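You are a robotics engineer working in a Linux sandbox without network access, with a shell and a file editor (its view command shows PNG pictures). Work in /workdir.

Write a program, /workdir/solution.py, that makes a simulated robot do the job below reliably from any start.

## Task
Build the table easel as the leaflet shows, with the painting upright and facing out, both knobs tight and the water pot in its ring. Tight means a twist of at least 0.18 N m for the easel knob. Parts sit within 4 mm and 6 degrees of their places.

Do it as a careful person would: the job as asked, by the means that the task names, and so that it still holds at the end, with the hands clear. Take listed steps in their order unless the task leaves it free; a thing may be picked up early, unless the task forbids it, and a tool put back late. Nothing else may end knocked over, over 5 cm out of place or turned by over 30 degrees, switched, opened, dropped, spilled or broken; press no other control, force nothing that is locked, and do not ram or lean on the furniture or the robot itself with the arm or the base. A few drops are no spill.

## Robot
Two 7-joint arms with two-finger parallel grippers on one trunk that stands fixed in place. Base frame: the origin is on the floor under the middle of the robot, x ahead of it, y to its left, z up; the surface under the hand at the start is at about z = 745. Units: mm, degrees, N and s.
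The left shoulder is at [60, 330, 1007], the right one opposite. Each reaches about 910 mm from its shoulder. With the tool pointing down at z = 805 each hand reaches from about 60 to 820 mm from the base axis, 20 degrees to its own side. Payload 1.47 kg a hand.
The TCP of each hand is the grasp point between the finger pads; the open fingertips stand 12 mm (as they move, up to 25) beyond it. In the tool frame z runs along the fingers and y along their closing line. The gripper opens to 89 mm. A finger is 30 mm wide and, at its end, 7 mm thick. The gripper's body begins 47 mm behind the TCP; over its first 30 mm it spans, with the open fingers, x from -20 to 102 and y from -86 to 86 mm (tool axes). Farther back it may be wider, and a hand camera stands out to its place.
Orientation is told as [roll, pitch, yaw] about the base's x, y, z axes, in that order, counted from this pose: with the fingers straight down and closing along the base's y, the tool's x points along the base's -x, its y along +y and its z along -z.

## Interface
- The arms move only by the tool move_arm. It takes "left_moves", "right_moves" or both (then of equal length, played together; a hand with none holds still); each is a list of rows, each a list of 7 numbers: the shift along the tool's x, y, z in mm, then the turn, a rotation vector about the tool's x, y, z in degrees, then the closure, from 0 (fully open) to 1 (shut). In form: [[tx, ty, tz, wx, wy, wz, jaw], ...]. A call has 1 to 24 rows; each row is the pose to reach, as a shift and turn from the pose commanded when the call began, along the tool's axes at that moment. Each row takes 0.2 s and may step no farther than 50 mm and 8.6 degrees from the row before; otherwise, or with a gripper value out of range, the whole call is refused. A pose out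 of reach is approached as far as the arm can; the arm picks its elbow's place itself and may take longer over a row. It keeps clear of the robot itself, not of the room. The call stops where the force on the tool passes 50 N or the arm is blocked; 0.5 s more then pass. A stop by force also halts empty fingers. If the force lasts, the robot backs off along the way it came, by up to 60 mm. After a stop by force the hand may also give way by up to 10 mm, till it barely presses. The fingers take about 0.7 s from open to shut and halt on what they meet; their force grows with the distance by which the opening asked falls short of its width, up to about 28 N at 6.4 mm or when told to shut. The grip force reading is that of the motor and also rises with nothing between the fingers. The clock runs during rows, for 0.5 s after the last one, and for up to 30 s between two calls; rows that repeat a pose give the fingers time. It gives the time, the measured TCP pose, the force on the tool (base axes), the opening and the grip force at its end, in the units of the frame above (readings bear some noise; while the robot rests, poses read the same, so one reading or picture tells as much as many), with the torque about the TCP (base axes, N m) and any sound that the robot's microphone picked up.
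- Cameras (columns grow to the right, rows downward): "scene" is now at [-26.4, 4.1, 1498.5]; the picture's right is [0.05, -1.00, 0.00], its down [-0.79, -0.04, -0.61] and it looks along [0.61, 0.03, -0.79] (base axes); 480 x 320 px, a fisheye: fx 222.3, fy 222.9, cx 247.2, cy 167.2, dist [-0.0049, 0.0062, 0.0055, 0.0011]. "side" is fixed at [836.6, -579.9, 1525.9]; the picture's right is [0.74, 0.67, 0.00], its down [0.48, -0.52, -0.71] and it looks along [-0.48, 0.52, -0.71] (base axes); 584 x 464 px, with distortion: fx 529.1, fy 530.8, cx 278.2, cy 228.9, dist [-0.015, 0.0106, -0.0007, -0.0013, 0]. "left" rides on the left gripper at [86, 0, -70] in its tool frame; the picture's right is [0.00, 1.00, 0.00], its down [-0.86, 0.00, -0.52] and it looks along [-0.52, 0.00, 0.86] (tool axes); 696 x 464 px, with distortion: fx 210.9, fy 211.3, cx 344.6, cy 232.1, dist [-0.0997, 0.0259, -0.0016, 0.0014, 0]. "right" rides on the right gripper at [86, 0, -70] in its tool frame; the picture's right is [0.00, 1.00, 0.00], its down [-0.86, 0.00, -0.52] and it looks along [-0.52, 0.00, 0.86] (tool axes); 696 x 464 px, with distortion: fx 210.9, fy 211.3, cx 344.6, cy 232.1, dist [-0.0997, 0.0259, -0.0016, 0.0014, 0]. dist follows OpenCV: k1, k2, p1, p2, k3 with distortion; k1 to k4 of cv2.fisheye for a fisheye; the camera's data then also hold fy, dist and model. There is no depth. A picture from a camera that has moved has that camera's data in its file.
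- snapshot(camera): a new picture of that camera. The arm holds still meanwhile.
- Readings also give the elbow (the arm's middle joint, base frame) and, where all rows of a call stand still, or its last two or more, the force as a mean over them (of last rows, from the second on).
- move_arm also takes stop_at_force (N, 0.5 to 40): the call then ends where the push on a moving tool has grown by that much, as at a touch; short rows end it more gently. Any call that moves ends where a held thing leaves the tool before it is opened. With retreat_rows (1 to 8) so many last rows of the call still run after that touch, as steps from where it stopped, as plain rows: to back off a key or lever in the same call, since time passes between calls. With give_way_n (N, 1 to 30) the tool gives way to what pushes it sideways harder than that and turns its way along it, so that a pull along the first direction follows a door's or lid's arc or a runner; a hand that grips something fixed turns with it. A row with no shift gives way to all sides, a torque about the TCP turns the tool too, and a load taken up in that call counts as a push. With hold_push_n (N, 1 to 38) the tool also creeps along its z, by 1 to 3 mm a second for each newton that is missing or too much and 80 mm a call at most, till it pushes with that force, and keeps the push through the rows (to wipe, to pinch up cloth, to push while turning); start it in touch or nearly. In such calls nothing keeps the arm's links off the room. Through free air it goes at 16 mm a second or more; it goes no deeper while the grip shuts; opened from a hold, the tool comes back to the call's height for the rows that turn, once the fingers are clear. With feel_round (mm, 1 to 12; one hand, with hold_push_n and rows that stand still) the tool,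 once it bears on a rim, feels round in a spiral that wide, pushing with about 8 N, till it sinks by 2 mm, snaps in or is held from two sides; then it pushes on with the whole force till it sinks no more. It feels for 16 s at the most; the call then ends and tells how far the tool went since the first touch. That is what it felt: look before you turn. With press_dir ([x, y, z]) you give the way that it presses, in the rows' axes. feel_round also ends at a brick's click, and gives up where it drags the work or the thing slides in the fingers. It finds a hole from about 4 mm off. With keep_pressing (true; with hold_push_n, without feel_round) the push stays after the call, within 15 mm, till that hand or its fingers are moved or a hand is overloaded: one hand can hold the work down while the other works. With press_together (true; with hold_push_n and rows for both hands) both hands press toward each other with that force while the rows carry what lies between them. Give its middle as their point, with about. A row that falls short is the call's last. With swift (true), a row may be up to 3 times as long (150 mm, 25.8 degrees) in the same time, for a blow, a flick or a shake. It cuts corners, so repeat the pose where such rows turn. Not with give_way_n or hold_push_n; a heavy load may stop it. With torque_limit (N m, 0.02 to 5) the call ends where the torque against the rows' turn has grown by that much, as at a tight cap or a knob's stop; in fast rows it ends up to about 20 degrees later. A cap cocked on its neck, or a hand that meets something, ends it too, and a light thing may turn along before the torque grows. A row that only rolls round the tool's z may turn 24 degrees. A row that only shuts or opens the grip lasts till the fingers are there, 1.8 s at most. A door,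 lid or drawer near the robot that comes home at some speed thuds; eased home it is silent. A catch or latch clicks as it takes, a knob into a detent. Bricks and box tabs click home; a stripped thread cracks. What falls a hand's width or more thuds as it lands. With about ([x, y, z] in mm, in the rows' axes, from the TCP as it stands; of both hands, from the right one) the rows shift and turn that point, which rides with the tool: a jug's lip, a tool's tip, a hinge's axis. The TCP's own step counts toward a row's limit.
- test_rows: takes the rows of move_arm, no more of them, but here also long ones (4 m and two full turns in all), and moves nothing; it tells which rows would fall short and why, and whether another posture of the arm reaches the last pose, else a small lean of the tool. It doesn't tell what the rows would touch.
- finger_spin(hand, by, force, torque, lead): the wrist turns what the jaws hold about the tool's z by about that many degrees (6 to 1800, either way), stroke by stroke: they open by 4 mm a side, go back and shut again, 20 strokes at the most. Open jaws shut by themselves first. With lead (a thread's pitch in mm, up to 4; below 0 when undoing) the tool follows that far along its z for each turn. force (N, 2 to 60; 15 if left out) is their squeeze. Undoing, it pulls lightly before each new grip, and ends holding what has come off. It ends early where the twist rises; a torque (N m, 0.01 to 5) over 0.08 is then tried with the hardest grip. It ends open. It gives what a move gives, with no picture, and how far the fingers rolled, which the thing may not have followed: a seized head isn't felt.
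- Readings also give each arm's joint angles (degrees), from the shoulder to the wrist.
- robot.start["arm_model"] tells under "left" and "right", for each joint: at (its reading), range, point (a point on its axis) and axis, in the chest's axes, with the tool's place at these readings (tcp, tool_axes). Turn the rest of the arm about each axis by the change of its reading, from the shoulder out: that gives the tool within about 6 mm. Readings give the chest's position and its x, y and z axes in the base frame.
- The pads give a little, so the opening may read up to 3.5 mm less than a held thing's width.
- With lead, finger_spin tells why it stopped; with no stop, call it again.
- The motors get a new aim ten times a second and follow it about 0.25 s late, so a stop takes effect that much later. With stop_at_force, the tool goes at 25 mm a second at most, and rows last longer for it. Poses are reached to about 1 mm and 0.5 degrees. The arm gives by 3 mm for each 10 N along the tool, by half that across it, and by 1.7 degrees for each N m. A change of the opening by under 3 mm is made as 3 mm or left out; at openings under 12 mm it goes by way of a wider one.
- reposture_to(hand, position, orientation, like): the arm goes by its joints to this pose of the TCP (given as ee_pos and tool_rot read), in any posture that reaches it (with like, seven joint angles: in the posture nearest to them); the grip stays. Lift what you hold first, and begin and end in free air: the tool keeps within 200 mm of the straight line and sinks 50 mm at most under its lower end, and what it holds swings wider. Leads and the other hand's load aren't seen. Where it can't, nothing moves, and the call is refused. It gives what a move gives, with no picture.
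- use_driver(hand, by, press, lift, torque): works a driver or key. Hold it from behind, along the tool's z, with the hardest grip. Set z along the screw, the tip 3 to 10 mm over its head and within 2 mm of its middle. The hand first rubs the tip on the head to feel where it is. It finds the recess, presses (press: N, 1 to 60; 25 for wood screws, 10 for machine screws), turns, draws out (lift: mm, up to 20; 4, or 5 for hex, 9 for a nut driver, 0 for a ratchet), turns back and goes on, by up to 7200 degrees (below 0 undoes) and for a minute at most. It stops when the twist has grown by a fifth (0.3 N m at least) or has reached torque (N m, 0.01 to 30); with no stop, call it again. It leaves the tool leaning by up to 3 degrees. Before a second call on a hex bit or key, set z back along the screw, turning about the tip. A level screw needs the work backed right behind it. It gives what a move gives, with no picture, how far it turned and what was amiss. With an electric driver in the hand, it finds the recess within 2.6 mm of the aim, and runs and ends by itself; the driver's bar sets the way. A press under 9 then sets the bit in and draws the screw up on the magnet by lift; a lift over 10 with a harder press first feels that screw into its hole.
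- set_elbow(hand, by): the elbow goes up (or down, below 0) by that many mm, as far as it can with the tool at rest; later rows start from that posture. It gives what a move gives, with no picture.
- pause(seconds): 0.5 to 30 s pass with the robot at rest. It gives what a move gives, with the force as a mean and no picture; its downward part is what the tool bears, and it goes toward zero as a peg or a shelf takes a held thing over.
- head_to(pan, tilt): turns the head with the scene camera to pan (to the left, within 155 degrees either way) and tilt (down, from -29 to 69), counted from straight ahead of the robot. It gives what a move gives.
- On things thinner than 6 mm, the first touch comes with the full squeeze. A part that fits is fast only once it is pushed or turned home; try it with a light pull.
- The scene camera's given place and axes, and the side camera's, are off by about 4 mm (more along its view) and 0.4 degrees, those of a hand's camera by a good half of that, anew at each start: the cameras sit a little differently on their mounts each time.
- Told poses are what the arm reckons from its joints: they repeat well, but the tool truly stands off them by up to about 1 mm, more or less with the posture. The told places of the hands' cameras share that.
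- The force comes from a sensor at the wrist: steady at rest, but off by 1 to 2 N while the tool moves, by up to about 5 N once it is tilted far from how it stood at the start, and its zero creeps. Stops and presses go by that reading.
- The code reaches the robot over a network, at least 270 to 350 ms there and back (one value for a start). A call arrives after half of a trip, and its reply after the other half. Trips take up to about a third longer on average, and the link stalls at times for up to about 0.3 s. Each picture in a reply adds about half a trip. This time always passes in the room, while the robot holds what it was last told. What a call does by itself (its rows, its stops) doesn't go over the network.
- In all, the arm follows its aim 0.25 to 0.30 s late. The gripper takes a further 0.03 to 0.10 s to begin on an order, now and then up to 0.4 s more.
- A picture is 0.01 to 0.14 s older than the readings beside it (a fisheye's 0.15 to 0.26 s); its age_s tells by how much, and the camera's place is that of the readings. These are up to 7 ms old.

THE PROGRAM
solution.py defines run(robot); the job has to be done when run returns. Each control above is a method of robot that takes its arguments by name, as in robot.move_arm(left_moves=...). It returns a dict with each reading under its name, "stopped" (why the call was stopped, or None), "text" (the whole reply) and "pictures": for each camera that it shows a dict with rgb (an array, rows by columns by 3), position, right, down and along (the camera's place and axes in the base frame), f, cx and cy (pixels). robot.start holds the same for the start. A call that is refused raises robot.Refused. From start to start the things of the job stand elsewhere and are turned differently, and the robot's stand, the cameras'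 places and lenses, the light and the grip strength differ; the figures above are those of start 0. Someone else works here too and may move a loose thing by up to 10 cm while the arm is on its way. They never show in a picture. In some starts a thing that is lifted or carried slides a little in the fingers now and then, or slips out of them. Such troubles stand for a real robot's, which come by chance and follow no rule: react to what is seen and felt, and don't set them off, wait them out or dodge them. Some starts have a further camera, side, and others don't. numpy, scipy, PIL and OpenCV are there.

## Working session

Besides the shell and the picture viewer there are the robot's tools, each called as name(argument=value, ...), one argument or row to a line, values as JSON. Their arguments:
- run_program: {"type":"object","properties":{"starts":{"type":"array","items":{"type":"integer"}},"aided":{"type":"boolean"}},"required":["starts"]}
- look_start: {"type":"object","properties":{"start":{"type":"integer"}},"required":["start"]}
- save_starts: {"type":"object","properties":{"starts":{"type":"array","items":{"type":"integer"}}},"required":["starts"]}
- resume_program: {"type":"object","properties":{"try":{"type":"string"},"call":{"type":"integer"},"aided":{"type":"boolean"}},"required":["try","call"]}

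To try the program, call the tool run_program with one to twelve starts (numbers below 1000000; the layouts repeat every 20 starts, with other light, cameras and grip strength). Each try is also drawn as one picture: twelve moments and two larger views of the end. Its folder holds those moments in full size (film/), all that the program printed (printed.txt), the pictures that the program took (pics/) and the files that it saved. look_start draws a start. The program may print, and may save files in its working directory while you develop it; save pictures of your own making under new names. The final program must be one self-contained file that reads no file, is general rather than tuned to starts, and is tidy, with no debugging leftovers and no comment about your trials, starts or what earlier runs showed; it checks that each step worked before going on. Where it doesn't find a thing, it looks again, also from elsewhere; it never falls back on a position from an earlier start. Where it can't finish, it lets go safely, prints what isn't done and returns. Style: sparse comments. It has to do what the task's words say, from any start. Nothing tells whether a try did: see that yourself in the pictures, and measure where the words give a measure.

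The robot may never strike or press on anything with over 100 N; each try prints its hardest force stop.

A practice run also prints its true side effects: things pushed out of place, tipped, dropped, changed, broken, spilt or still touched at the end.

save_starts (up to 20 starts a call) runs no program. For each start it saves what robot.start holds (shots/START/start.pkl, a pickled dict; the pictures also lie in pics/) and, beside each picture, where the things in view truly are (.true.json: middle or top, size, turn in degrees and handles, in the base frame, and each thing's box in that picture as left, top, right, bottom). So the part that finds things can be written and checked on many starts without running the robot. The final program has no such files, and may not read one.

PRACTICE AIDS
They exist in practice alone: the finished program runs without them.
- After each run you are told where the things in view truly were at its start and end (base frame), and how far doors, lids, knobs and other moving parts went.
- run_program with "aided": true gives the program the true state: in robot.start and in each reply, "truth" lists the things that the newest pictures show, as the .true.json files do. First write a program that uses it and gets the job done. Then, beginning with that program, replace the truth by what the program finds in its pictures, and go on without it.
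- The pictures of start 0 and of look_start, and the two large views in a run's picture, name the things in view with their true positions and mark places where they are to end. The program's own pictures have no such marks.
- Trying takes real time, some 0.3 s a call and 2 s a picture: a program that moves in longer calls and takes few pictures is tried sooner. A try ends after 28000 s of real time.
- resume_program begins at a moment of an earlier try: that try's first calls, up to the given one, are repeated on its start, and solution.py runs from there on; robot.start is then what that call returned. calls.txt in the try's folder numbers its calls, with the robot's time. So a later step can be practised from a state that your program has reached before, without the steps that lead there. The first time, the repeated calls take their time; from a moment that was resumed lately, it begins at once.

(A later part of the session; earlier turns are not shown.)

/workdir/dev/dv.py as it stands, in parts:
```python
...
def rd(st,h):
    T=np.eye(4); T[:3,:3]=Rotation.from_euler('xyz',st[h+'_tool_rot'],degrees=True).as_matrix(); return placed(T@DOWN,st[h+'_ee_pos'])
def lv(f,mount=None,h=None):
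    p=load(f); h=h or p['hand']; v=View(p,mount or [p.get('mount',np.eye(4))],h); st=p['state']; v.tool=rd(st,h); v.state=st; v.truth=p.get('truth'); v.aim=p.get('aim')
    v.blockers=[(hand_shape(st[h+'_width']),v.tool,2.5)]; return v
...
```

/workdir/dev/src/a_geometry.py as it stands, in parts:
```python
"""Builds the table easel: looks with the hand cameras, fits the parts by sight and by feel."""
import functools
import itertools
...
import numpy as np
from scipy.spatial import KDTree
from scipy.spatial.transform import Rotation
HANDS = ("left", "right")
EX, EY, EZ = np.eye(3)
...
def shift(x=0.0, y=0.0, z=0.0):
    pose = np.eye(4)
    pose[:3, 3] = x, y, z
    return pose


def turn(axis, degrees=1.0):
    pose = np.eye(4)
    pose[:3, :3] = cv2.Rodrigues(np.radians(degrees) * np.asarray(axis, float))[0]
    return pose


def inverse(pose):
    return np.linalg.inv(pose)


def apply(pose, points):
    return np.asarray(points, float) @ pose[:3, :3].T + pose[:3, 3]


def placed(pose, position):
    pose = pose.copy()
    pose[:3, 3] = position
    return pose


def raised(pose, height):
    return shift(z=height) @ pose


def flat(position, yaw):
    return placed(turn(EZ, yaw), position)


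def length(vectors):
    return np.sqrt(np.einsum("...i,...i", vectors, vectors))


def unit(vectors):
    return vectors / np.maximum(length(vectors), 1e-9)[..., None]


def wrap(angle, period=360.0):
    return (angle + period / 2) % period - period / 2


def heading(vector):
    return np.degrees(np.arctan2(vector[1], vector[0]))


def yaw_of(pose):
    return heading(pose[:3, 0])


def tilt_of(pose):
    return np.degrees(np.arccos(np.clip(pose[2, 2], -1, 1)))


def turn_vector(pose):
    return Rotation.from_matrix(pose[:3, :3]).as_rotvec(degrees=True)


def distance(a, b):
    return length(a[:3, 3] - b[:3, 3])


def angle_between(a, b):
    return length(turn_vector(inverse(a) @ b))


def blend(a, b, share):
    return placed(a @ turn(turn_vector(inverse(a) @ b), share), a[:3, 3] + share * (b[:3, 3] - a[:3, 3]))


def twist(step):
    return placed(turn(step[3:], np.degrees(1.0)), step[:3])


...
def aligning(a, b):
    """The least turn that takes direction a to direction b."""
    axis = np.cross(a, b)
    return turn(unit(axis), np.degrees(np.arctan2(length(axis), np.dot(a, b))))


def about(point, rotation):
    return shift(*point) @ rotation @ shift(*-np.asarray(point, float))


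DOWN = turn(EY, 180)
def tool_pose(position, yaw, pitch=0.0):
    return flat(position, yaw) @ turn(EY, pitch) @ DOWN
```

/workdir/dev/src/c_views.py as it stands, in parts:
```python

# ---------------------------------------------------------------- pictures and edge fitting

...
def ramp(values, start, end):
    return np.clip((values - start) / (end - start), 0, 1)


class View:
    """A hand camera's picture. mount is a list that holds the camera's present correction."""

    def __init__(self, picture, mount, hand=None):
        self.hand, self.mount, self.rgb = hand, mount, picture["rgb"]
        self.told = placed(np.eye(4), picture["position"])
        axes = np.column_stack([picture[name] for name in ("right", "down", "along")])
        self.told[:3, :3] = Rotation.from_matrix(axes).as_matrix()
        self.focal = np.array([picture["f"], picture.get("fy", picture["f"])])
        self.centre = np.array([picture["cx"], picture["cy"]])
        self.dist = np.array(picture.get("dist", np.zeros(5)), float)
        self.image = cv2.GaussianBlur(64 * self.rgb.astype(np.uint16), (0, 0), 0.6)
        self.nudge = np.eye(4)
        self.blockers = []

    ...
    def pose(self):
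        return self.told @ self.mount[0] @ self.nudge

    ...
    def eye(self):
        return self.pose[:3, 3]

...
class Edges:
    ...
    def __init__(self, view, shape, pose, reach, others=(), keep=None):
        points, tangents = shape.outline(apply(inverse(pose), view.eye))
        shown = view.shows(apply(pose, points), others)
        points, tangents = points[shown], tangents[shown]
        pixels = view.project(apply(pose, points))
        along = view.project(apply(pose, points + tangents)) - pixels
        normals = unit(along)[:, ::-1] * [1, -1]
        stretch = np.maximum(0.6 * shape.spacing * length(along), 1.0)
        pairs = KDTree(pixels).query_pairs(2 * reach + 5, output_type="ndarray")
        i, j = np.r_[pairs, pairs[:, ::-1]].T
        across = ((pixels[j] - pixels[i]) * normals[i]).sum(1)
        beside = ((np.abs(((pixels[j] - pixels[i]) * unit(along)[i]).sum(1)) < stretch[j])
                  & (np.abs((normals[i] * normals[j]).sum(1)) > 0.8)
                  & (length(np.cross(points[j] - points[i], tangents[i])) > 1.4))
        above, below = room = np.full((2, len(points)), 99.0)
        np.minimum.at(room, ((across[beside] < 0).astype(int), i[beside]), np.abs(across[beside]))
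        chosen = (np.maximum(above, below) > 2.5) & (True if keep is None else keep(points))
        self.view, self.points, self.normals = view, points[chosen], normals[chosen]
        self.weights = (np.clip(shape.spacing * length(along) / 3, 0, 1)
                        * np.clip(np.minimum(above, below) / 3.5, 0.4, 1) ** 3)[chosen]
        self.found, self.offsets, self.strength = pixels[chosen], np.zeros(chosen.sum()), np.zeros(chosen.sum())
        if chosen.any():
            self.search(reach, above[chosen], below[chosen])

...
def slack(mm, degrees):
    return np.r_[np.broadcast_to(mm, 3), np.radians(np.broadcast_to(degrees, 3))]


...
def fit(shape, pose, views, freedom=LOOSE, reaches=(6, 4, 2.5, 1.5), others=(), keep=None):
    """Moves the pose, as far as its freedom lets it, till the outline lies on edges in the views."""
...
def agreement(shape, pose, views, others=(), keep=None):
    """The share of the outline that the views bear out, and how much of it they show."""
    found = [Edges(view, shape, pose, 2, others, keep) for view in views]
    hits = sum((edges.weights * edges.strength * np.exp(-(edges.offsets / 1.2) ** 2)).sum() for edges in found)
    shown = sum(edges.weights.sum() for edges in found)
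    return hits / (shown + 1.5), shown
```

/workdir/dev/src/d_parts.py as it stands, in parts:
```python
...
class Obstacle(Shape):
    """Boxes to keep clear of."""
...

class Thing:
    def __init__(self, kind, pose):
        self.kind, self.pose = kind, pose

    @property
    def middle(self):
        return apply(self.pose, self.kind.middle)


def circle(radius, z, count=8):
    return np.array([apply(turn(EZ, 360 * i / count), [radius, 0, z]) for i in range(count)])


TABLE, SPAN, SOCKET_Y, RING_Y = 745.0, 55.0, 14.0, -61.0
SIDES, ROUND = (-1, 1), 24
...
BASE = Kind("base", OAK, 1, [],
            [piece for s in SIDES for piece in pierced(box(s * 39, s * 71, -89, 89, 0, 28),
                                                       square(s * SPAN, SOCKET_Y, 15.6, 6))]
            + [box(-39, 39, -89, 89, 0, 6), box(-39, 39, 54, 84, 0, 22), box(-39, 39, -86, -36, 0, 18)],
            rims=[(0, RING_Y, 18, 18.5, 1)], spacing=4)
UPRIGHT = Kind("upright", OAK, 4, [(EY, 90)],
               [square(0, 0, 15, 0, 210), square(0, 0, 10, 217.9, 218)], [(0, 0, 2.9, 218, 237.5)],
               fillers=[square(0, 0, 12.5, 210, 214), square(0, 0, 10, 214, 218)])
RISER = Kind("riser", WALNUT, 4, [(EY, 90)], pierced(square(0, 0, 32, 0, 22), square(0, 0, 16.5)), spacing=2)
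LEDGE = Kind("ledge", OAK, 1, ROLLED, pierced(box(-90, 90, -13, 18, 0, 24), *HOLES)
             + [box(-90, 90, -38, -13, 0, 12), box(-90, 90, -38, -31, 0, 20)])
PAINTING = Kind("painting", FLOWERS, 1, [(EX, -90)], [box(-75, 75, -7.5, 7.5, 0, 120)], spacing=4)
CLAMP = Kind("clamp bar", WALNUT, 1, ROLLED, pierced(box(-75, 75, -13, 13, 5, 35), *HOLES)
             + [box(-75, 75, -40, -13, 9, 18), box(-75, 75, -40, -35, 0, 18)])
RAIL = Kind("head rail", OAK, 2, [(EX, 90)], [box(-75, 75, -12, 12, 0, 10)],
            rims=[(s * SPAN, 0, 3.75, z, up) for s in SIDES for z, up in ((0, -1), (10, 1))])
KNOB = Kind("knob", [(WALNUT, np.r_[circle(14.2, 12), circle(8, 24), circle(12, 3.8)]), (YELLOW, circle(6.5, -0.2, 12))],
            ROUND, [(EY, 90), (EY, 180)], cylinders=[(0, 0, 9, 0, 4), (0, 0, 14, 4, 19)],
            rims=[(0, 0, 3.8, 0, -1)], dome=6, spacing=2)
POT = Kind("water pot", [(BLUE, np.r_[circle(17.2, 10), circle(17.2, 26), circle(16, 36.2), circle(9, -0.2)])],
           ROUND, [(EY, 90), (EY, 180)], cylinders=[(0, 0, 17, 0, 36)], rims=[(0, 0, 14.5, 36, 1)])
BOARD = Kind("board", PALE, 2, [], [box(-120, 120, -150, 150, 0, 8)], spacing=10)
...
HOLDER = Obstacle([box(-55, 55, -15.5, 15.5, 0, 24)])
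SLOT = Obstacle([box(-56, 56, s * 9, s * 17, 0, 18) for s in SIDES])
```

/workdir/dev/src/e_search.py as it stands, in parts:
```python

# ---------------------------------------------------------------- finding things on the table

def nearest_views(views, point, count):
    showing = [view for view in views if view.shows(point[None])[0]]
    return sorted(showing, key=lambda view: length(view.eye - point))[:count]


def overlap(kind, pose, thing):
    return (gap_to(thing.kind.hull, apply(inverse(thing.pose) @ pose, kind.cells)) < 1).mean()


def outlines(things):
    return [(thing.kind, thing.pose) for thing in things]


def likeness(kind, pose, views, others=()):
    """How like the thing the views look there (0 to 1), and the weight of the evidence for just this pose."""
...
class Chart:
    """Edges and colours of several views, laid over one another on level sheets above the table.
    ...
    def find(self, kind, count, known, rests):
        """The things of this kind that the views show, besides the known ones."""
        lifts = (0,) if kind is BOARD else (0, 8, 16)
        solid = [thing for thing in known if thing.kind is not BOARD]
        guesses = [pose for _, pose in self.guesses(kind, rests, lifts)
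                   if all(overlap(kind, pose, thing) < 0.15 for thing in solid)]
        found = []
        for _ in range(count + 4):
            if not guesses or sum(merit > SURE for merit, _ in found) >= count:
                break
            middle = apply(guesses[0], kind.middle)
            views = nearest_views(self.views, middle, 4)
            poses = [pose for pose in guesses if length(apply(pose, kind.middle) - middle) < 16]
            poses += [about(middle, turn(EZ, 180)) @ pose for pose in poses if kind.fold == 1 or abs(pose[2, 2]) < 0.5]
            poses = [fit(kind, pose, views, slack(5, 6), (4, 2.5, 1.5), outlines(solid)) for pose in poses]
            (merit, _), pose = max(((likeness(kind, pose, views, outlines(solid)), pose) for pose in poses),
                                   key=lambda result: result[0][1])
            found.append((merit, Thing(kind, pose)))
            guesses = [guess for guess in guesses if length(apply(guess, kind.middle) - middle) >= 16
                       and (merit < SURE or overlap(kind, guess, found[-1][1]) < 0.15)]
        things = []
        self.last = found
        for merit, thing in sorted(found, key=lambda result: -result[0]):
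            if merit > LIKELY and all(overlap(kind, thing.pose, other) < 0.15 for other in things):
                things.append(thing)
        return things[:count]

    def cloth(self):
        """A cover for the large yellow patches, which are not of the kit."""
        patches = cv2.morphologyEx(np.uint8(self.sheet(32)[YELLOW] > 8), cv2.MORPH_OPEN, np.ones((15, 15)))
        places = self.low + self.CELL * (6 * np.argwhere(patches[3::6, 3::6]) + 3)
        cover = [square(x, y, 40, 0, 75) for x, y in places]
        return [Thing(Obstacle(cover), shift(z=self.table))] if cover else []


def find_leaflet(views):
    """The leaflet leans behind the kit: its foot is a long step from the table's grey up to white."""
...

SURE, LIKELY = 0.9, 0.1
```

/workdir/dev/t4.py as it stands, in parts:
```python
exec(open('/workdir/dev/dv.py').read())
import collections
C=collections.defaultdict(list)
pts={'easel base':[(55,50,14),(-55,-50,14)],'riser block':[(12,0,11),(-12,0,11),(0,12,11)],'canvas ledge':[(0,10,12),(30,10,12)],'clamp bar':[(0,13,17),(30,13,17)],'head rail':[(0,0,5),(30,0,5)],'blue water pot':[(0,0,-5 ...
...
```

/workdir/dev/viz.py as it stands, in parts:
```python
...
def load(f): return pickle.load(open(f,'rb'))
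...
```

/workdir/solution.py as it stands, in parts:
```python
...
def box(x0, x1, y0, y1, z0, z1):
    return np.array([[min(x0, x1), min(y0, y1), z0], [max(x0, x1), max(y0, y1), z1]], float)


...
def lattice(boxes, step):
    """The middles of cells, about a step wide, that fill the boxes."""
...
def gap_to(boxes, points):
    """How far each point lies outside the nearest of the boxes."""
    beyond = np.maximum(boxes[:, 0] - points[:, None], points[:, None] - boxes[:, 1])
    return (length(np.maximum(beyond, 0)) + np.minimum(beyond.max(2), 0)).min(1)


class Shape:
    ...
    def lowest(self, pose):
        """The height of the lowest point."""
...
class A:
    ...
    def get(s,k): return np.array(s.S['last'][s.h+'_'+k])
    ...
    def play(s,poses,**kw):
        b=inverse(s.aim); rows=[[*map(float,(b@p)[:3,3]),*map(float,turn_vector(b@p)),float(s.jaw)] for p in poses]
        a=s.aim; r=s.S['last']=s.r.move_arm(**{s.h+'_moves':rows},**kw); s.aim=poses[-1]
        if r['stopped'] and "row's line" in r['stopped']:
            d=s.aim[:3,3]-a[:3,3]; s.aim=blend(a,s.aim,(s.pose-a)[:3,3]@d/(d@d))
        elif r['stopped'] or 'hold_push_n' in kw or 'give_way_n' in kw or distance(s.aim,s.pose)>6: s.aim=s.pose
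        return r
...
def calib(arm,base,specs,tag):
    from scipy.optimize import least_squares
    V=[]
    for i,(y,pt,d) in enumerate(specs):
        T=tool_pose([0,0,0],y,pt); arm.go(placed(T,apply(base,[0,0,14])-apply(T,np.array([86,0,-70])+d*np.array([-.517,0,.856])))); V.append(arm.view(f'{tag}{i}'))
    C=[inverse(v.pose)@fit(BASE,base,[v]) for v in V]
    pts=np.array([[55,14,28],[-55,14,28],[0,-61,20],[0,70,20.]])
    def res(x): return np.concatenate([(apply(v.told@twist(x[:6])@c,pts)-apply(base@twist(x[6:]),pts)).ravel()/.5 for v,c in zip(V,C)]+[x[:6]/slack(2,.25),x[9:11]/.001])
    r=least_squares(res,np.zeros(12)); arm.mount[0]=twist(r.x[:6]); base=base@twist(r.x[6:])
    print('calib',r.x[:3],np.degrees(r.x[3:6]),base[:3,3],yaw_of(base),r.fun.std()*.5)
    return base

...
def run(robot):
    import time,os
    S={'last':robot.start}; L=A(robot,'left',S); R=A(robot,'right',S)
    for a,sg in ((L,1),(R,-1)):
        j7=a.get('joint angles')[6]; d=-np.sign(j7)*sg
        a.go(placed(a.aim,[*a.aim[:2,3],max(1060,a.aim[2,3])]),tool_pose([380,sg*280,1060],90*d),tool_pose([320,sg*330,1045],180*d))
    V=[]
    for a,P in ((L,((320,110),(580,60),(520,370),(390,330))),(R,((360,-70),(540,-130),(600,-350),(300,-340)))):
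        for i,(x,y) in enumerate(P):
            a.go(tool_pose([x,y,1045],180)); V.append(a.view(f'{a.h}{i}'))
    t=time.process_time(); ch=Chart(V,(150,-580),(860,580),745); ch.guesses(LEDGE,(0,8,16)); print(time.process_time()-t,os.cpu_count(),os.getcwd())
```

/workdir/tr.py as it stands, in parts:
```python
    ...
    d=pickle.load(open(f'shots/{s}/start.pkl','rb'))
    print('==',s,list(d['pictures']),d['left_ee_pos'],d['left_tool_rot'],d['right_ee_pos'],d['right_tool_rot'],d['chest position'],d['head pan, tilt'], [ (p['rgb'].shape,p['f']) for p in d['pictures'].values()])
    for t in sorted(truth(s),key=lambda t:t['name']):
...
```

```bash
cd /workdir/dev; sed -i "/print(round(score, 2), end=' ')/d" src/e_search.py
python3 - <<'E'
f='src/e_search.py'; s=open(f).read()
s=s.replace('''

SURE, LIKELY = 0.9, 0.1
''','').replace('''on the table

def nearest_views''','''on the table

SURE, LIKELY = 0.58, 0.14


def nearest_views''').replace("        self.last = found\n","")
s=s.replace("found.append((merit, Thing(kind, pose)))","found.append(Thing(kind, pose, merit))").replace("sum(merit > SURE for merit, _ in found)","sum(thing.merit > SURE for thing in found)").replace("overlap(kind, guess, found[-1][1])","overlap(kind, guess, found[-1])")
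s=s.replace("""        for merit, thing in sorted(found, key=lambda result: -result[0]):
            if merit > LIKELY and""","""        for thing in sorted(found, key=lambda thing: -thing.merit):
            if thing.merit > LIKELY and""")
open(f,'w').write(s)
f='src/d_parts.py'; s=open(f).read()
s=s.replace('''class Thing:
    def __init__(self, kind, pose):
        self.kind, self.pose = kind, pose
''','''class Thing:
    """Something on the table. Once it is built in, seat is its pose on the base."""

    def __init__(self, kind, pose, merit=0.0):
        self.kind, self.pose, self.merit, self.seat = kind, pose, merit, None
''')
open(f,'w').write(s)
f='src/c_views.py'; s=open(f).read()
s=s.replace("        self.nudge = np.eye(4)\n","").replace(" @ self.nudge","")
open(f,'w').write(s)
f='src/a_geometry.py'; s=open(f).read()
s=s.replace("from scipy.spatial import","from scipy.optimize import least_squares\nfrom scipy.spatial import").replace("import functools","import collections\nimport functools")
s=s.replace('''def length(vectors):
    return np.sqrt(np.einsum("...i,...i", vectors, vectors))
''','''def dot(a, b):
    return np.einsum("...i,...i", a, b)


def length(vectors):
    return np.sqrt(dot(vectors, vectors))
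''').replace('''def wrap(''','''def across(vectors, axes):
    """The directions that the vectors have square to the axes."""
    return unit(vectors - dot(vectors, axes)[..., None] * axes)


def wrap(''')
s+='''

def lean_and_yaw(tool):
    lean = aligning(-EZ, tool[:3, 2])
    return np.r_[turn_vector(lean), yaw_of(inverse(lean) @ tool @ DOWN)]
'''
open(f,'w').write(s)
f='src/c_views.py'; s=open(f).read()
s=s.replace("across = (","apart = (").replace("across[beside]","apart[beside]"); open(f,'w').write(s)
E
cat > src/f_arm.py <<'E'


# ---------------------------------------------------------------- the arms

OPEN, UPPER_ARM, FOREARM, WRIST_OFFSET, HAND_LENGTH = 88.8, 297.7, 351.2, 76.0, 247.0
IDLE_HAND = Obstacle([box(-60, 120, -80, 80, -300, 25)])


class Mishap(Exception):
    """A step went wrong and may be tried again."""


def reach_of_tips(width):
    return np.sqrt(55 ** 2 - (width / 2 - 8.9) ** 2) - 30


def hand_shape(width):
    """What the hand hides from its camera."""
    tip, half = reach_of_tips(width), width / 2
    return Obstacle([box(-16, 16, s * half, s * (half + 14), tip - 40, tip) for s in SIDES]
                    + [box(-14, 14, s * (half - 6), s * (half + 46), -70, tip - 38) for s in SIDES]
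                    + [box(-20, 32, -54, 54, -150, -42)])


def hand_balls(width):
    """Balls (x, y, z, radius) that cover the gripper, its camera and the wrist."""
    tip, half = reach_of_tips(width), width / 2
    side = np.array([(x, half + 3.5, tip - 3.5, 3.5) for x in (-12, -4, 4, 12)]
                    + [(x, half + 6.5, tip - z, 7) for x in (-8.5, 0, 8.5) for z in (14, 24, 34)]
                    + [(0, half + 11, tip - 46, 15), (0, half + 26, tip - 61, 17), (5, 29, -70, 27), (0, 18, -110, 38)])
    return np.r_[side, side * [1, -1, 1, 1], [(5, 0, -70, 27), (-39, 0, -91, 24), (92, 0, -79, 26), (60, 0, -105, 22),
                                              (0, 0, -150, 45), (0, 0, -195, 55), (0, 0, -250, 58)]]


def load_balls(kind, hold):
    cells = apply(hold, lattice([kind.bounds], 16))
    return np.c_[cells, np.full(len(cells), 9.0)]


class Arm:
    """aim is the commanded pose, load the thing in the fingers and hold its pose in the tool's axes."""

    def __init__(self, robot, hand):
        self.robot, self.hand, self.reply = robot, hand, robot.start
        model = robot.start["arm_model"][hand]
        self.shoulder = robot.start["chest position"] + np.array(model["point"][0]) @ robot.start["chest axes"]
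        self.side, self.sense = np.sign(self.shoulder[1]), np.sign(np.dot(model["axis"][6], model["tool_axes"][2]))
        self.mount, self.aim, self.opening = [np.eye(4)], self.pose, OPEN
        self.load = self.hold = None

    def read(self, name):
        return np.array(self.reply[f"{self.hand}_{name}"], float)

    @property
    def pose(self):
        roll, pitch, yaw = self.read("tool_rot")
        return flat(self.read("ee_pos"), yaw) @ turn(EY, pitch) @ turn(EX, roll) @ DOWN

    @property
    def roll(self):
        return self.sense * self.read("joint angles")[6]

    def bearing(self, point):
        return heading(point - self.shoulder)

    def posture(self, poses):
        """With the elbow up: points on the forearm, the last joint's roll, and how near the arm is to its limits."""
        x, z = poses[:, :3, 0], poses[:, :3, 2]
        flange = poses[:, :3, 3] - HAND_LENGTH * z - self.shoulder
        forearm = unit(flange * [1, 1, 0])
        for _ in range(4):
            out = across(forearm, z)
            wrist = flange - WRIST_OFFSET * out
            span, line = length(wrist), unit(wrist)
            up = across(EZ, line)
            dip = np.arccos(np.clip((FOREARM ** 2 + span ** 2 - UPPER_ARM ** 2) / (2 * FOREARM * span), -1, 1))[:, None]
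            forearm = np.cos(dip + 0.22) * line - np.sin(dip + 0.22) * up
        to_elbow = FOREARM * (np.sin(dip) * up - np.cos(dip) * line)
        links = self.shoulder + wrist[:, None] + np.linspace(0, 0.6, 4)[:, None] * to_elbow[:, None]
        roll = np.degrees(np.arctan2(dot(np.cross(out, x), z), dot(out, x)))
        limits = np.c_[ramp(span, 585, 644), ramp(span, 250, 150), ramp(dot(forearm, z), 0.85, 0.99),
                       ramp(dot(across(z, forearm), across(up, forearm)), -0.4, 0.3), ramp(np.abs(roll), 110, 160)]
        return links, roll, limits

    def play(self, poses, **limits):
        """Runs through the poses, a row each. Tells whether it was stopped on the way."""
        for first in range(0, len(poses), 24):
            start, batch = self.aim, poses[first:first + 24]
            steps = [inverse(start) @ pose for pose in batch]
            rows = np.array([[*step[:3, 3], *turn_vector(step), 1 - self.opening / OPEN] for step in steps])
            self.reply = self.robot.move_arm(**{self.hand + "_moves": rows.tolist()}, **limits)
            self.aim, stopped = batch[-1], self.reply["stopped"]
            if stopped and "row's line" in stopped:
                way = (self.aim - start)[:3, 3]
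                self.aim = blend(start, self.aim, (self.pose - start)[:3, 3] @ way / (way @ way + 1e-6))
            if distance(self.aim, self.pose) > 6 or angle_between(self.aim, self.pose) > 4:
                self.aim, stopped = self.pose, True
            elif stopped and "row's line" not in stopped:
                self.aim = self.pose
            if self.load and self.read("width") < 3:
                lost, self.load = self.load, None
                lost.merit = 0
                raise Mishap(f"the {lost.kind.name} slipped out of the fingers")
            if stopped:
                return True
        return False

    def go(self, *goals, step=40.0, **limits):
        poses = [self.aim]
        for goal in goals:
            start = poses[-1]
            count = int(max(distance(start, goal) / step, angle_between(start, goal) / 8)) + 1
            poses += [blend(start, goal, (i + 1) / count) for i in range(count)]
        return self.play(poses[1:], **limits)

    def put(self, *goals, **limits):
        """Takes the load through these poses."""
        return self.go(*[goal @ inverse(self.hold) for goal in goals], **limits)

    def feel(self, goal, force=2.5, step=1.5):
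        """Takes the load toward the goal till it touches. Tells how far above the goal it ends."""
        self.put(goal, step=step, stop_at_force=force)
        return (self.pose @ self.hold - goal)[2, 3]

    def grip(self, opening):
        if opening:
            self.load = None
        self.opening = opening
        self.play([self.aim])

    def view(self, reply):
        view = View(reply["pictures"][self.hand], self.mount)
        view.blockers.append((hand_shape(self.read("width")), self.pose, 2.5))
        return view

    def look(self):
        """A new view. It also shows how the load sits in the fingers."""
        view = self.view(self.robot.snapshot(camera=self.hand))
        if self.load:
            kind = self.load.kind
            self.load.pose = fit(kind, self.pose @ self.hold, [view], slack([3, 0.5, 3], [0.5, 3, 0.5]), (8, 5, 3, 1.5))
            self.hold = inverse(self.pose) @ self.load.pose
            view.blockers.append((kind, self.load.pose, 2.0))
        return view
E
cat > src/g_bench.py <<'E'


# ---------------------------------------------------------------- the table and the ways across it

KIT = {BASE: 1, UPRIGHT: 2, PAINTING: 1, LEDGE: 1, CLAMP: 1, RAIL: 1, POT: 1, RISER: 2, KNOB: 2}
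AREA, OVERHEAD, STUD_TIP = ((150, -620), (860, 580)), TABLE + 300, 243.5
STATIONS = {"left": ((390, 330), (520, 370), (580, 60), (320, 110)),
            "right": ((300, -340), (600, -350), (540, -130), (360, -70))}
UNSEEN = Obstacle([box(190, 1100, -900, 900, 0, 265)])


class Bench:
    """What is known of the things on the table: parts of the kit, boards, and fixtures to keep clear of."""

    def __init__(self, robot):
        self.arms = [Arm(robot, hand) for hand in HANDS]
        self.first_views = [arm.view(robot.start) for arm in self.arms]
        self.parts, self.boards, self.fixtures = [], [], [Thing(UNSEEN, shift(z=TABLE))]

    def loose(self, kind):
        return [part for part in self.parts if part.kind is kind and part.seat is None]

    def built_in(self, *kinds):
        return [part for part in self.parts if part.seat is not None and part.kind in (kinds or KIT)]

    def standing(self, *besides):
        return [part for part in self.parts if part not in besides and all(part is not arm.load for arm in self.arms)]

    @property
    def base(self):
        if not self.loose(BASE):
            raise Mishap("the base is not to be seen")
        return self.loose(BASE)[0]

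    def move_base(self, pose):
        self.base.pose = pose
        for part in self.built_in():
            part.pose = pose @ part.seat

    def gaps(self, arm, poses, balls, ignored=None):
        """For each pose, how far each ball of the hand and forearm is from anything else; and the balls' radii."""
        links = arm.posture(poses)[0]
        centres = np.concatenate([balls[:, :3] @ poses[:, :3, :3].mT + poses[:, None, :3, 3], links], 1).reshape(-1, 3)
        sizes = np.r_[balls[:, 3], np.full(links.shape[1], 55.0)]
        radii = np.tile(sizes, len(poses))
        gaps = np.minimum(centres[:, 2] - radii - TABLE - 18 * (radii > 20), 50)
        others = [Thing(IDLE_HAND, other.aim) for other in self.arms if other is not arm]
        for thing in self.standing(ignored) + self.boards + self.fixtures + others:
            local = apply(inverse(thing.pose), centres)
            near = gap_to(thing.kind.bounds[None], local) - radii < gaps
            gaps[near] = np.minimum(gaps[near], gap_to(thing.kind.hull, local[near]) - radii[near])
        return gaps.reshape(len(poses), -1), sizes

    def awkwardness(self, arm, poses, balls, ignored=None):
        """For each pose, 0 where it is easy, a few where it is tight, and over 100 where it can't be taken."""
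        listed = np.reshape(poses, (-1, 4, 4))
        limits, (gaps, radii) = arm.posture(listed)[2], self.gaps(arm, listed, balls, ignored)
        tight = ramp(gaps, 2 + 0.8 * radii, -2).max(1)
        cost = 2 * (limits ** 2).sum(1) + 5 * tight ** 2 + 100 * (np.maximum(limits.max(1), tight) >= 1)
        return cost.reshape(np.shape(poses)[:-2])

    @staticmethod
    def cover(arm):
        if arm.load:
            return np.r_[hand_balls(arm.read("width")), load_balls(arm.load.kind, arm.hold)]
        return hand_balls(arm.opening)

    @staticmethod
    def routes(arm, goal):
        """Ways to the goal, the shortest first. The hand turns the way that its last joint allows."""
        start, end = arm.aim[:3, 3], goal[:3, 3]
        first = lean_and_yaw(arm.aim)
        change = lean_and_yaw(goal) - first
        spin = arm.roll - arm.posture(goal[None])[1][0] + arm.bearing(end) - arm.bearing(start)
        change[3] = spin + wrap(change[3] - spin)
        low = max(start[2], end[2])
        heights = [low] + [z for z in TABLE + np.arange(120, 420, 35) if z > low + 10]
        middle = (start + end)[:2] / 2
        vias = [middle] + [middle + offset for radius in (90, 190) for offset in circle(radius, 0, 6)[:, :2]]
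        ways = [np.array([start, start, (start + end) / 2, end, end])]
        ways += [np.array([start, [*start[:2], z], [*via, z], [*end[:2], z], end]) for z in heights for via in vias]
        for corners in sorted(ways, key=lambda way: length(np.diff(way, axis=0)).sum()):
            stages, steps = np.c_[corners, [0, 0, 0.5, 1, 1]], []
            for a, b in zip(stages, stages[1:]):
                count = int(np.ceil(max(length((b - a)[:3]) / 35, (b - a)[3] * length(change) / 7) - 0.01))
                steps += list(np.linspace(a, b, count + 1)[1:])
            yield np.array([placed(turn((first + share * change)[:3]) @ turn(EZ, first[3] + share * change[3]) @ DOWN,
                                   point) for *point, share in steps[:-1] + [stages[-1]]])

    def route(self, arm, goal):
        balls, best, best_margin = self.cover(arm), None, -99
        ends = np.array([arm.aim, goal])
        at_ends = self.gaps(arm, ends, balls)[0].min(1)
        for poses in self.routes(arm, goal):
            if arm.posture(poses)[2][:, :2].max() < 1:
                gaps = self.gaps(arm, poses, balls)[0].min(1)
                wanted = (at_ends - 2 + 0.15 * length(poses[:, None, :3, 3] - ends[:, :3, 3])).min(1)
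                margin = (gaps - np.minimum(wanted, 18)).min()
                if margin >= 0:
                    return poses
                if margin > best_margin and (gaps > np.minimum(wanted, 4)).all():
                    best, best_margin = poses, margin
        if best is None:
            raise Mishap(f"there is no free way for the {arm.hand} hand")
        return best

    def drive(self, arm, goal):
        if arm.play(self.route(arm, goal)) and arm.play(self.route(arm, goal)):
            raise Mishap(f"the {arm.hand} hand is held up on its way")
        astray = distance(arm.aim, arm.pose) > 1.5 or angle_between(arm.aim, arm.pose) > 0.8
        arm.aim = blend(arm.aim, arm.pose, 1 if astray else 0.25)

    def park(self, arm):
        aside = tool_pose([290, arm.side * 450, OVERHEAD + 15], 180)
        if distance(arm.aim, aside) > 10:
            self.drive(arm, aside)

    def travel(self, arm, goal):
        self.park(self.arms[arm is self.arms[0]])
        self.drive(arm, goal)

    def look_from(self, arm, poses, count):
        """Views from the first of the poses that can be taken, if need be from higher up."""
        choices = np.array([[raised(pose, height) for height in (0, 30, 70, 120, 170)] for pose in poses])
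        costs = self.awkwardness(arm, choices, self.cover(arm)) + 0.4 * np.arange(5)
        views = []
        for i in np.argsort(np.maximum(costs.min(1), 2), kind="stable")[:count]:
            if costs[i].min() < 100:
                self.travel(arm, choices[i, costs[i].argmin()])
                views.append(arm.look())
        return views or [arm.look()]

    def overview(self, offset=0):
        views = []
        for arm in self.arms:
            stations = [tool_pose([x - offset, y + arm.side * offset, OVERHEAD], 180) for x, y in STATIONS[arm.hand]]
            views += self.look_from(arm, stations, len(stations))
        return views

    def take_stock(self, chart, kinds):
        """Finds the loose parts of these kinds afresh."""
        self.parts = [part for part in self.parts if part not in self.standing(*self.built_in()) or part.kind not in kinds]
        for kind in kinds:
            count = KIT[kind] - sum(part.kind is kind for part in self.parts)
            if count:
                self.parts += chart.find(kind, count, self.standing(), kind.rests if kind.radius < 40 else kind.rests[:1])

    def survey(self):
        for arm in self.arms:
            self.park(arm)
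        views = self.overview()
        self.take_stock(Chart(views, *AREA, TABLE), (BASE, UPRIGHT, PAINTING))
        self.fixtures = find_leaflet(self.first_views + views)
        for arm in reversed(self.arms):
            self.calibrate(arm)
        chart = Chart(views, *AREA, TABLE)
        self.boards = [Thing(BOARD, flat([*board.middle[:2], TABLE], yaw_of(board.pose)))
                       for board in chart.find(BOARD, 2, [], BOARD.rests)]
        self.take_stock(chart, list(KIT)[1:])
        self.fixtures += chart.cloth() + [Thing(SLOT, painting.pose) for painting in self.loose(PAINTING)]
        for a, b in itertools.combinations([upright.pose[:3, 3] for upright in self.loose(UPRIGHT)], 2):
            self.fixtures.append(Thing(HOLDER, flat([*(a + b)[:2] / 2, TABLE + 8], heading(a - b))))

    def calibrate(self, arm):
        """Finds how the camera sits on its mount, from views of the base all round."""
        base, stations = self.base, []
        for roll, pitch in ((0, -12), (120, 0), (55, 18), (-55, 18), (-120, 0)):
            yaw = arm.bearing(base.middle) + 180 + roll
            stations.append(tool_pose(base.middle, yaw, pitch) @ shift(0, 0, -150))
        views = self.look_from(arm, stations, len(stations))
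        marks = lattice([BASE.bounds], 80)

        def misses(change, seen):
            found = [apply(view.told @ twist(change[:6]) @ pose, marks) for view, pose in zip(views, seen)]
            return np.r_[np.ravel(found - apply(base.pose @ twist(change[6:]), marks)) / 0.5, change[:6] / slack(2.5, 0.3)]

        for _ in range(2):
            seen = [inverse(view.pose) @ fit(BASE, base.pose, [view]) for view in views]
            change = least_squares(misses, np.zeros(12), loss="soft_l1", x_scale="jac", args=(seen,)).x
            arm.mount[0], pose = twist(change[:6]), base.pose @ twist(change[6:])
            base.pose = flat(pose[:3, 3], yaw_of(pose))

    def locate(self, arm, thing, yaw):
        """Looks closely for the thing round about its last place. Gives the views."""
        kind, middle = thing.kind, thing.middle
        above = tool_pose(middle + 165 * EZ, yaw)
        offsets = (0, 50), (-30, -50), (60, 0), (-70, 0), (50, 90), (50, -90), (-70, 90), (-70, -90)
        views = self.look_from(arm, [above @ shift(*offset) for offset in offsets], 2)
        known = self.standing(thing) if kind is not BASE else self.standing(thing, *self.built_in())
        pose = fit(kind, thing.pose, views, slack(5, 6), others=outlines(known))
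        best = Thing(kind, pose, likeness(kind, pose, views, outlines(known))[0])
        reach = 120 + np.ptp(apply(pose, kind.points)[:, :2], axis=0).max() / 2
        chart = Chart(views, middle[:2] - reach, middle[:2] + reach, TABLE)
        chart.top[:] = 1
        for other in chart.find(kind, 1, known, kind.rests if kind.radius < 40 else kind.rests[:1]):
            if other.merit > best.merit + 0.02:
                best = other
        thing.pose, thing.merit = best.pose, best.merit * (best.merit > 0.2)
        if not thing.merit:
            raise Mishap(f"the {kind.name} is no longer where it was")
        return views

    def check_base(self, arm, views):
        """Brings the base's pose up to date. Tells whether it still stood where it was."""
        base, others = self.base, outlines(self.standing(self.base))
        pose = fit(BASE, base.pose, views, slack([5, 5, 0.2], [0.05, 0.05, 3]), others=others)
        share, shown = agreement(BASE, pose, views, others)
        stayed = share > 0.3 or shown < 20
        if not stayed:
            self.locate(arm, base, lean_and_yaw(arm.aim)[3])
        self.move_base(pose if share > 0.3 else base.pose)
        return stayed

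    def check_studs(self, views):
        """The uprights have play in their sockets: finds how they lean."""
        for upright in self.built_in(UPRIGHT):
            pose = fit(UPRIGHT, upright.pose, views, slack([3, 3, 0.3], [0.2, 0.2, 2]), (8, 5, 3, 1.5),
                       outlines(self.standing(upright)), lambda points: points[:, 2] > 195)
            tip = apply(inverse(self.base.pose) @ pose, [0, 0, 237.5])
            upright.seat = placed(aligning(EZ, unit(tip - upright.seat[:3, 3])), upright.seat[:3, 3])
        self.move_base(self.base.pose)
E
cat > src/h_handling.py <<'E'


# ---------------------------------------------------------------- picking up and setting down

Grasp = collections.namedtuple("Grasp", "pose width opening cost")


def grasps(width, places, pitches, margins=(20, 11)):
    """Grasps across a part's y. A place is x, y and the height down to which the fingers reach."""
    found = []
    for (i, (x, y, z)), pitch, yaw, (j, margin) in itertools.product(enumerate(places), pitches, (0, 180),
                                                                     enumerate(margins)):
        height = z + 15 * (np.cos(np.radians(pitch)) + abs(np.sin(np.radians(pitch))))
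        pose = tool_pose([x, y, height], yaw, pitch) @ shift(z=15 - reach_of_tips(width))
        found.append(Grasp(pose, width, width + margin, 1.2 * i + 0.8 * j + abs(pitch) / 25))
    return found


def rolling_grasps(kind, quarters):
    width = np.ptp(kind.bounds[:, 1])
    return [Grasp(tool_pose(kind.middle, 0, 90 * quarters + pitch) @ shift(z=5 - reach_of_tips(width)),
                  width, width + margin, abs(pitch) / 25 + (margin < 20))
            for pitch in (0, -15, 15) for margin in (20, 11)]


PITCHES = (0, -12, 12, -25, 25)
GRASPS = {UPRIGHT: grasps(15, [(0, 0, 175)], PITCHES, (26,)),
          RISER: grasps(32, [(0, 0, 5), (0, 0, 12)], PITCHES),
          LEDGE: grasps(56, [(0, -10, 4), (0, -10, 10)], PITCHES),
          PAINTING: grasps(15, [(0, 0, 86)], PITCHES, (26,)),
          CLAMP: grasps(26, [(0, 0, 20)], PITCHES),
          RAIL: grasps(24, [(0, 0, -3), (0, 0, 2)], PITCHES),
          KNOB: grasps(28, [(0, 0, 6), (0, 0, 11)], (0,)),
          POT: grasps(34, [(0, 0, 18)], (0, -15, 15, -25, 25, 35))}


class Handler(Bench):
    def pick_costs(self, arm, thing, grasp):
        """How awkward the grasp is for each of the thing's like turns."""
        tools = [thing.pose @ alike @ grasp.pose for alike in thing.kind.alike]
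        ways = [[tool @ shift(z=-back) for back in (0, 12, 30, 65)] + [raised(tool, 45)] for tool in tools]
        lean = np.array([1 + tool[2, 2] for tool in tools])
        return self.awkwardness(arm, ways, hand_balls(grasp.opening), thing).max(1) + 4 * lean

    def place_costs(self, arm, thing, grasp, step):
        """For each of the thing's like turns, how awkward the step is, and how far above its seat the hand ends."""
        way = np.array([self.base.pose @ shift(*offset) @ step.seat for offset in step.way])
        tools = way @ np.array(thing.kind.alike)[:, None] @ grasp.pose
        costs = np.maximum.accumulate(self.awkwardness(arm, tools, hand_balls(grasp.width + 12), thing), axis=1)
        costs = costs + np.where(step.way[:, 2] > step.slide, 1000, 0.025 * step.way[:, 2])
        return costs.min(1), step.way[costs.argmin(1), 2]

    def choose(self, thing, choices, step=None):
        """The easiest way to take the thing: its cost, the arm, the grasp and the thing's like turn."""
        plans = []
        for arm, grasp in itertools.product(self.arms, choices):
            costs = self.pick_costs(arm, thing, grasp) + grasp.cost + ramp(arm.side * thing.middle[1], 0, -200)
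            if step and costs.min() < min([plan[0] for plan in plans] + [100]):
                costs = costs + self.place_costs(arm, thing, grasp, step)[0].min()
            plans.append((costs.min(), arm, grasp, thing.kind.alike[costs.argmin()]))
        return min(plans, key=lambda plan: plan[0])

    def plan(self, thing, step):
        """How to take the thing, and whether that lets the step follow at once."""
        quarters = round(tilt_of(thing.pose) / 90)
        if quarters and thing.kind.radius < 40:
            return *self.choose(thing, rolling_grasps(thing.kind, quarters)), False
        plan = self.choose(thing, GRASPS[thing.kind], step)
        return (*plan, True) if plan[0] < 100 else (*self.choose(thing, GRASPS[thing.kind]), False)

    def fetch(self, thing, step):
        """Picks the thing up for the step, or lays it where it can be picked up for it."""
        kind = thing.kind
        _, arm, grasp, alike, _ = self.plan(thing, step)
        views = self.locate(arm, thing, lean_and_yaw(thing.pose @ alike @ grasp.pose)[3])
        cost, arm, grasp, alike, ready = self.plan(thing, step)
        if cost >= 100:
            raise Mishap(f"no hand can get at the {kind.name}")
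        thing.pose, arm.opening = thing.pose @ alike, grasp.opening
        self.travel(arm, thing.pose @ grasp.pose @ shift(z=-65))
        views.append(arm.look())
        others = outlines(self.standing(thing))
        thing.pose = fit(kind, thing.pose, views, slack(3, 3), (4, 2.5, 1.5), others)
        if likeness(kind, thing.pose, views[-1:], others)[0] < 0.4 * thing.merit:
            raise Mishap(f"the {kind.name} has moved")
        tool = thing.pose @ grasp.pose
        arm.go(tool @ shift(z=-55))
        arm.go(tool, step=5, stop_at_force=5)
        if distance(arm.pose, tool) < 4:
            arm.grip(0)
        if abs(arm.read("width") + 1 - grasp.width) > 3.5:
            self.let_go(arm, grasp.opening, arm.aim @ shift(z=-65))
            raise Mishap(f"the fingers missed the {kind.name}")
        arm.load, arm.hold = thing, inverse(grasp.pose @ shift(*(inverse(tool) @ arm.pose)[:3, 3] * [1, 0, 1]))
        arm.go(raised(arm.aim, 45), step=12)
        arm.look()
        if not ready:
            self.lay_ready(arm, round(tilt_of(thing.pose) / 90))

    @staticmethod
    def let_go(arm, opening, *retreat):
        if arm.load:
            arm.load.pose = arm.pose @ arm.hold
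        arm.grip(min(opening, OPEN))
        arm.go(*retreat, step=20)

    def free_spot(self, arm, lying, sweep=()):
        """A frame on a board at which there is room for the load, lying so, and for the hand in these poses."""
        spots = np.array([board.pose @ flat([x, y, 8], yaw) for board in self.boards for x in (-80, -40, 0, 40, 80)
                          for y in (-62, 62) for yaw in range(0, 360, 30)]).reshape(-1, 1, 4, 4)
        tool, width = lying @ inverse(arm.hold), arm.read("width")
        costs = (self.awkwardness(arm, spots @ [raised(tool, 12), raised(tool, 50)], self.cover(arm)).max(1)
                 + self.awkwardness(arm, spots @ [raised(pose, 6) for pose in (tool, *sweep)], hand_balls(width + 30)).max(1)
                 + length(spots[:, 0, :2, 3] - [400, 0]) / 200)
        if not (costs < 100).any():
            raise Mishap(f"there is no room to lay the {arm.load.kind.name} down")
        return spots[costs.argmin(), 0]

    def lay_ready(self, arm, quarters=0):
        """Lays the load on a free spot, and there rolls it between the fingertips by so many quarter turns."""
        thing, width = arm.load, arm.read("width")
        kind = thing.kind

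        def lying(quarters):
            rest = turn(EY, -90 * quarters)
            return shift(*-apply(rest, kind.middle)[:2], -kind.lowest(rest)) @ rest

        def arc(start, end, height):
            return [tool_pose(height * EZ, 0, pitch) @ shift(z=3 - reach_of_tips(width))
                    for pitch in np.linspace(start, end, int(abs(end - start) / 7.5) + 2)]

        def height(quarters):
            return apply(lying(quarters), kind.middle)[2]

        clear = max(16, height(0) + 1, height(1) + 1)
        spot = self.free_spot(arm, lying(quarters), arc(-32, 58, clear)[::3] if quarters else ())
        self.travel(arm, raised(spot @ lying(quarters), 30) @ inverse(arm.hold))
        arm.look()
        arm.put(raised(spot @ lying(quarters), 8))
        arm.feel(raised(spot @ lying(quarters), -3))
        pitch = -np.degrees(np.arcsin(arm.aim[:3, 2] @ spot[:3, 0]))
        for left in range(quarters, 0, -1):
            arm.grip(width + 7)
            arm.go(*spot @ (arc(pitch, -32, clear + 1) + arc(-32, -32, height(left))))
            arm.grip(0)
            arm.go(*spot @ (arc(-32, 58, clear + 10) + arc(58, 58, clear)))
            pitch = 58
        self.let_go(arm, width + 14, raised(arm.aim @ shift(z=-40), 20))
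        thing.pose = spot @ lying(0)
E
cat > src/i_steps.py <<'E'


# ---------------------------------------------------------------- the leaflet's steps

class Step:
    """A part's seat on the base and its way there. It may slide down the last of the way by itself."""

    def __init__(self, kind, place, method, *corners, slide=0.0):
        self.kind, self.seat, self.method, self.slide = kind, shift(*place), method, slide
        corners = np.array((corners or ((0, 0, STUD_TIP + 20 - place[2]),)) + ((0, 0, 0),), float)
        self.way = np.concatenate([np.linspace(a, b, int(length(b - a) / 12) + 2) for a, b in zip(corners, corners[1:])])
        self.over_studs = corners[0, 2] + place[2] > STUD_TIP


class Builder(Handler):
    def steps(self):
        uprights = [upright.middle for upright in self.loose(UPRIGHT)]
        sides = sorted(SIDES, key=lambda s: -sum(length(apply(self.base.pose, s * SPAN * EX) - p) for p in uprights))
        return ([Step(UPRIGHT, (s * SPAN, SOCKET_Y, 6), self.stand_in_socket, (0, 0, 45)) for s in sides]
                + [Step(RISER, (s * SPAN, SOCKET_Y, 28), self.thread, slide=175) for s in sides]
                + [Step(LEDGE, (0, SOCKET_Y, 50), self.thread, slide=150),
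                   Step(PAINTING, (0, SOCKET_Y - 22, 62), self.stand_in_groove, (0, -45, 30), (0, 0, 22)),
                   Step(CLAMP, (0, SOCKET_Y, 173), self.thread),
                   Step(RAIL, (0, SOCKET_Y, 222), self.thread)]
                + [Step(KNOB, (s * SPAN, SOCKET_Y, 232), self.screw_on) for s in sides]
                + [Step(POT, (0, RING_Y, 6), self.set_in_ring, (0, 0, 45))])

    def do(self, step):
        for tries_left in range(7, -1, -1):
            try:
                if self.attempt(step):
                    return
            except Mishap as mishap:
                if not tries_left:
                    raise
                print(f"Once more, as {mishap}.")
        raise Mishap(f"the {step.kind.name} could not be taken as needed")

    def attempt(self, step):
        if not any(arm.load for arm in self.arms):
            if not self.loose(step.kind) or not all(part.merit for part in self.loose(step.kind) + self.loose(BASE)):
                self.take_stock(Chart(self.overview(), *AREA, TABLE), list(KIT)[1:])
            if not self.loose(step.kind):
                raise Mishap(f"no {step.kind.name} is to be seen")
            home = (self.base.pose @ step.seat)[:3, 3]
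            self.fetch(min(self.loose(step.kind), key=lambda part: length(part.middle - home)), step)
        return any([self.deliver(arm, step) for arm in self.arms if arm.load])

    def deliver(self, arm, step):
        part, width = arm.load, arm.read("width")
        costs, heights = self.place_costs(arm, part, Grasp(inverse(arm.hold), width, width, 0), step)
        if costs.min() >= 100:
            self.lay_ready(arm)
            return False
        seat, height = step.seat @ part.kind.alike[costs.argmin()], heights[costs.argmin()]
        ready = self.base.pose @ shift(*step.way[0]) @ seat @ inverse(arm.hold)
        views = []
        if step.over_studs:
            offsets = (-40, 55), (-40, -55), (20, 60), (20, -60), (-90, 50), (-90, -50), (70, 60), (70, -60)
            views = self.look_from(arm, [ready @ shift(*offset) for offset in offsets], 2)
        self.travel(arm, ready)
        views.append(arm.look())
        if not self.check_base(arm, views[-1:]):
            raise Mishap("the base has moved")
        if step.over_studs:
            self.check_studs(views)
        home = self.base.pose @ seat
        try:
            step.method(arm, raised(home, height))
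        except Mishap:
            arm.go(placed(arm.aim, [*arm.aim[:2, 3], ready[2, 3]]), step=15)
            raise
        self.let_go(arm, width + 12, placed(arm.aim, [*arm.aim[:2, 3], ready[2, 3] + 30 * (not step.over_studs)]))
        part.seat = seat
        self.move_base(self.base.pose)
        view = arm.look()
        return True

    @staticmethod
    def enter(arm, mouth, depth, scatter):
        """Lowers the load through a narrow mouth; where it bears on the rim, lifts it and tries beside."""
        for offset in np.r_[np.zeros((1, 3)), circle(scatter, 0, 4), circle(1.6 * scatter, 0)[1::2]]:
            arm.put(raised(mouth @ shift(*offset), 6), raised(mouth @ shift(*offset), 3))
            if arm.feel(raised(mouth @ shift(*offset), -depth)) < 2:
                return
            arm.go(raised(arm.aim, 5))
        raise Mishap(f"the {arm.load.kind.name} does not go in")

    @staticmethod
    def press_home(arm, home, force=4.0):
        if (arm.pose @ arm.hold - home)[2, 3] > 10:
            arm.feel(raised(home, 5), 6, 5)
        if arm.feel(raised(home, -4), force) > 7.5:
            raise Mishap(f"the {arm.load.kind.name} sticks above its seat")

    def stand_in_socket(self, arm, home):
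        """Dips a corner of the foot into the socket, draws it into the socket's corner and rights the upright."""
        mouth = raised(home, 22)

        def leaning(corner, lean, out, up):
            outward = mouth[:3, :3] @ unit(corner)
            return shift(*out * outward + up * EZ) @ about(apply(mouth, corner), turn(np.cross(EZ, outward), lean)) @ mouth

        corners = circle(10.6, 0)[1::2]
        tools = [leaning(corner, 9, 0, 0) @ inverse(arm.hold) for corner in corners]
        corner = corners[self.awkwardness(arm, tools, hand_balls(15)).argmin()]
        at = functools.partial(leaning, corner)
        for _ in range(3):
            arm.put(at(9, -3.5, 10), at(9, -3.5, 3))
            arm.feel(at(9, -3.5, -4), 2)
            up = apply(arm.aim @ arm.hold, corner)[2] - mouth[2, 3]
            arm.put(at(9, 0, up), *[at(lean, 2.5, up) for lean in (9, 6, 3, 1, 0)])
            if arm.feel(at(0, 1, -7), 3) < 2:
                return self.press_home(arm, home)
            arm.go(raised(arm.aim, 8))
        raise Mishap("the upright does not go into its socket")

    def over_tips(self, kind, home):
        """The pose in which the part's holes meet the tips of the studs, as they lean."""
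        tips = np.array([apply(inverse(home) @ upright.pose, [0, 0, 237.5]) for upright in self.built_in(UPRIGHT)])
        if kind.radius < SPAN:
            return home @ shift(*tips[length(tips).argmin()])
        return home @ flat(tips.mean(0) - 5 * (kind is CLAMP) * EZ, wrap(heading(tips[1] - tips[0]), 180))

    def thread(self, arm, home):
        kind = arm.load.kind
        self.enter(arm, self.over_tips(kind, home), 6, 1.2 if kind is RAIL else 3)
        if kind in (CLAMP, RAIL):
            self.press_home(arm, home)
        elif arm.feel(home, 6, 5) > 4:
            raise Mishap(f"the {kind.name} sticks on the upright")

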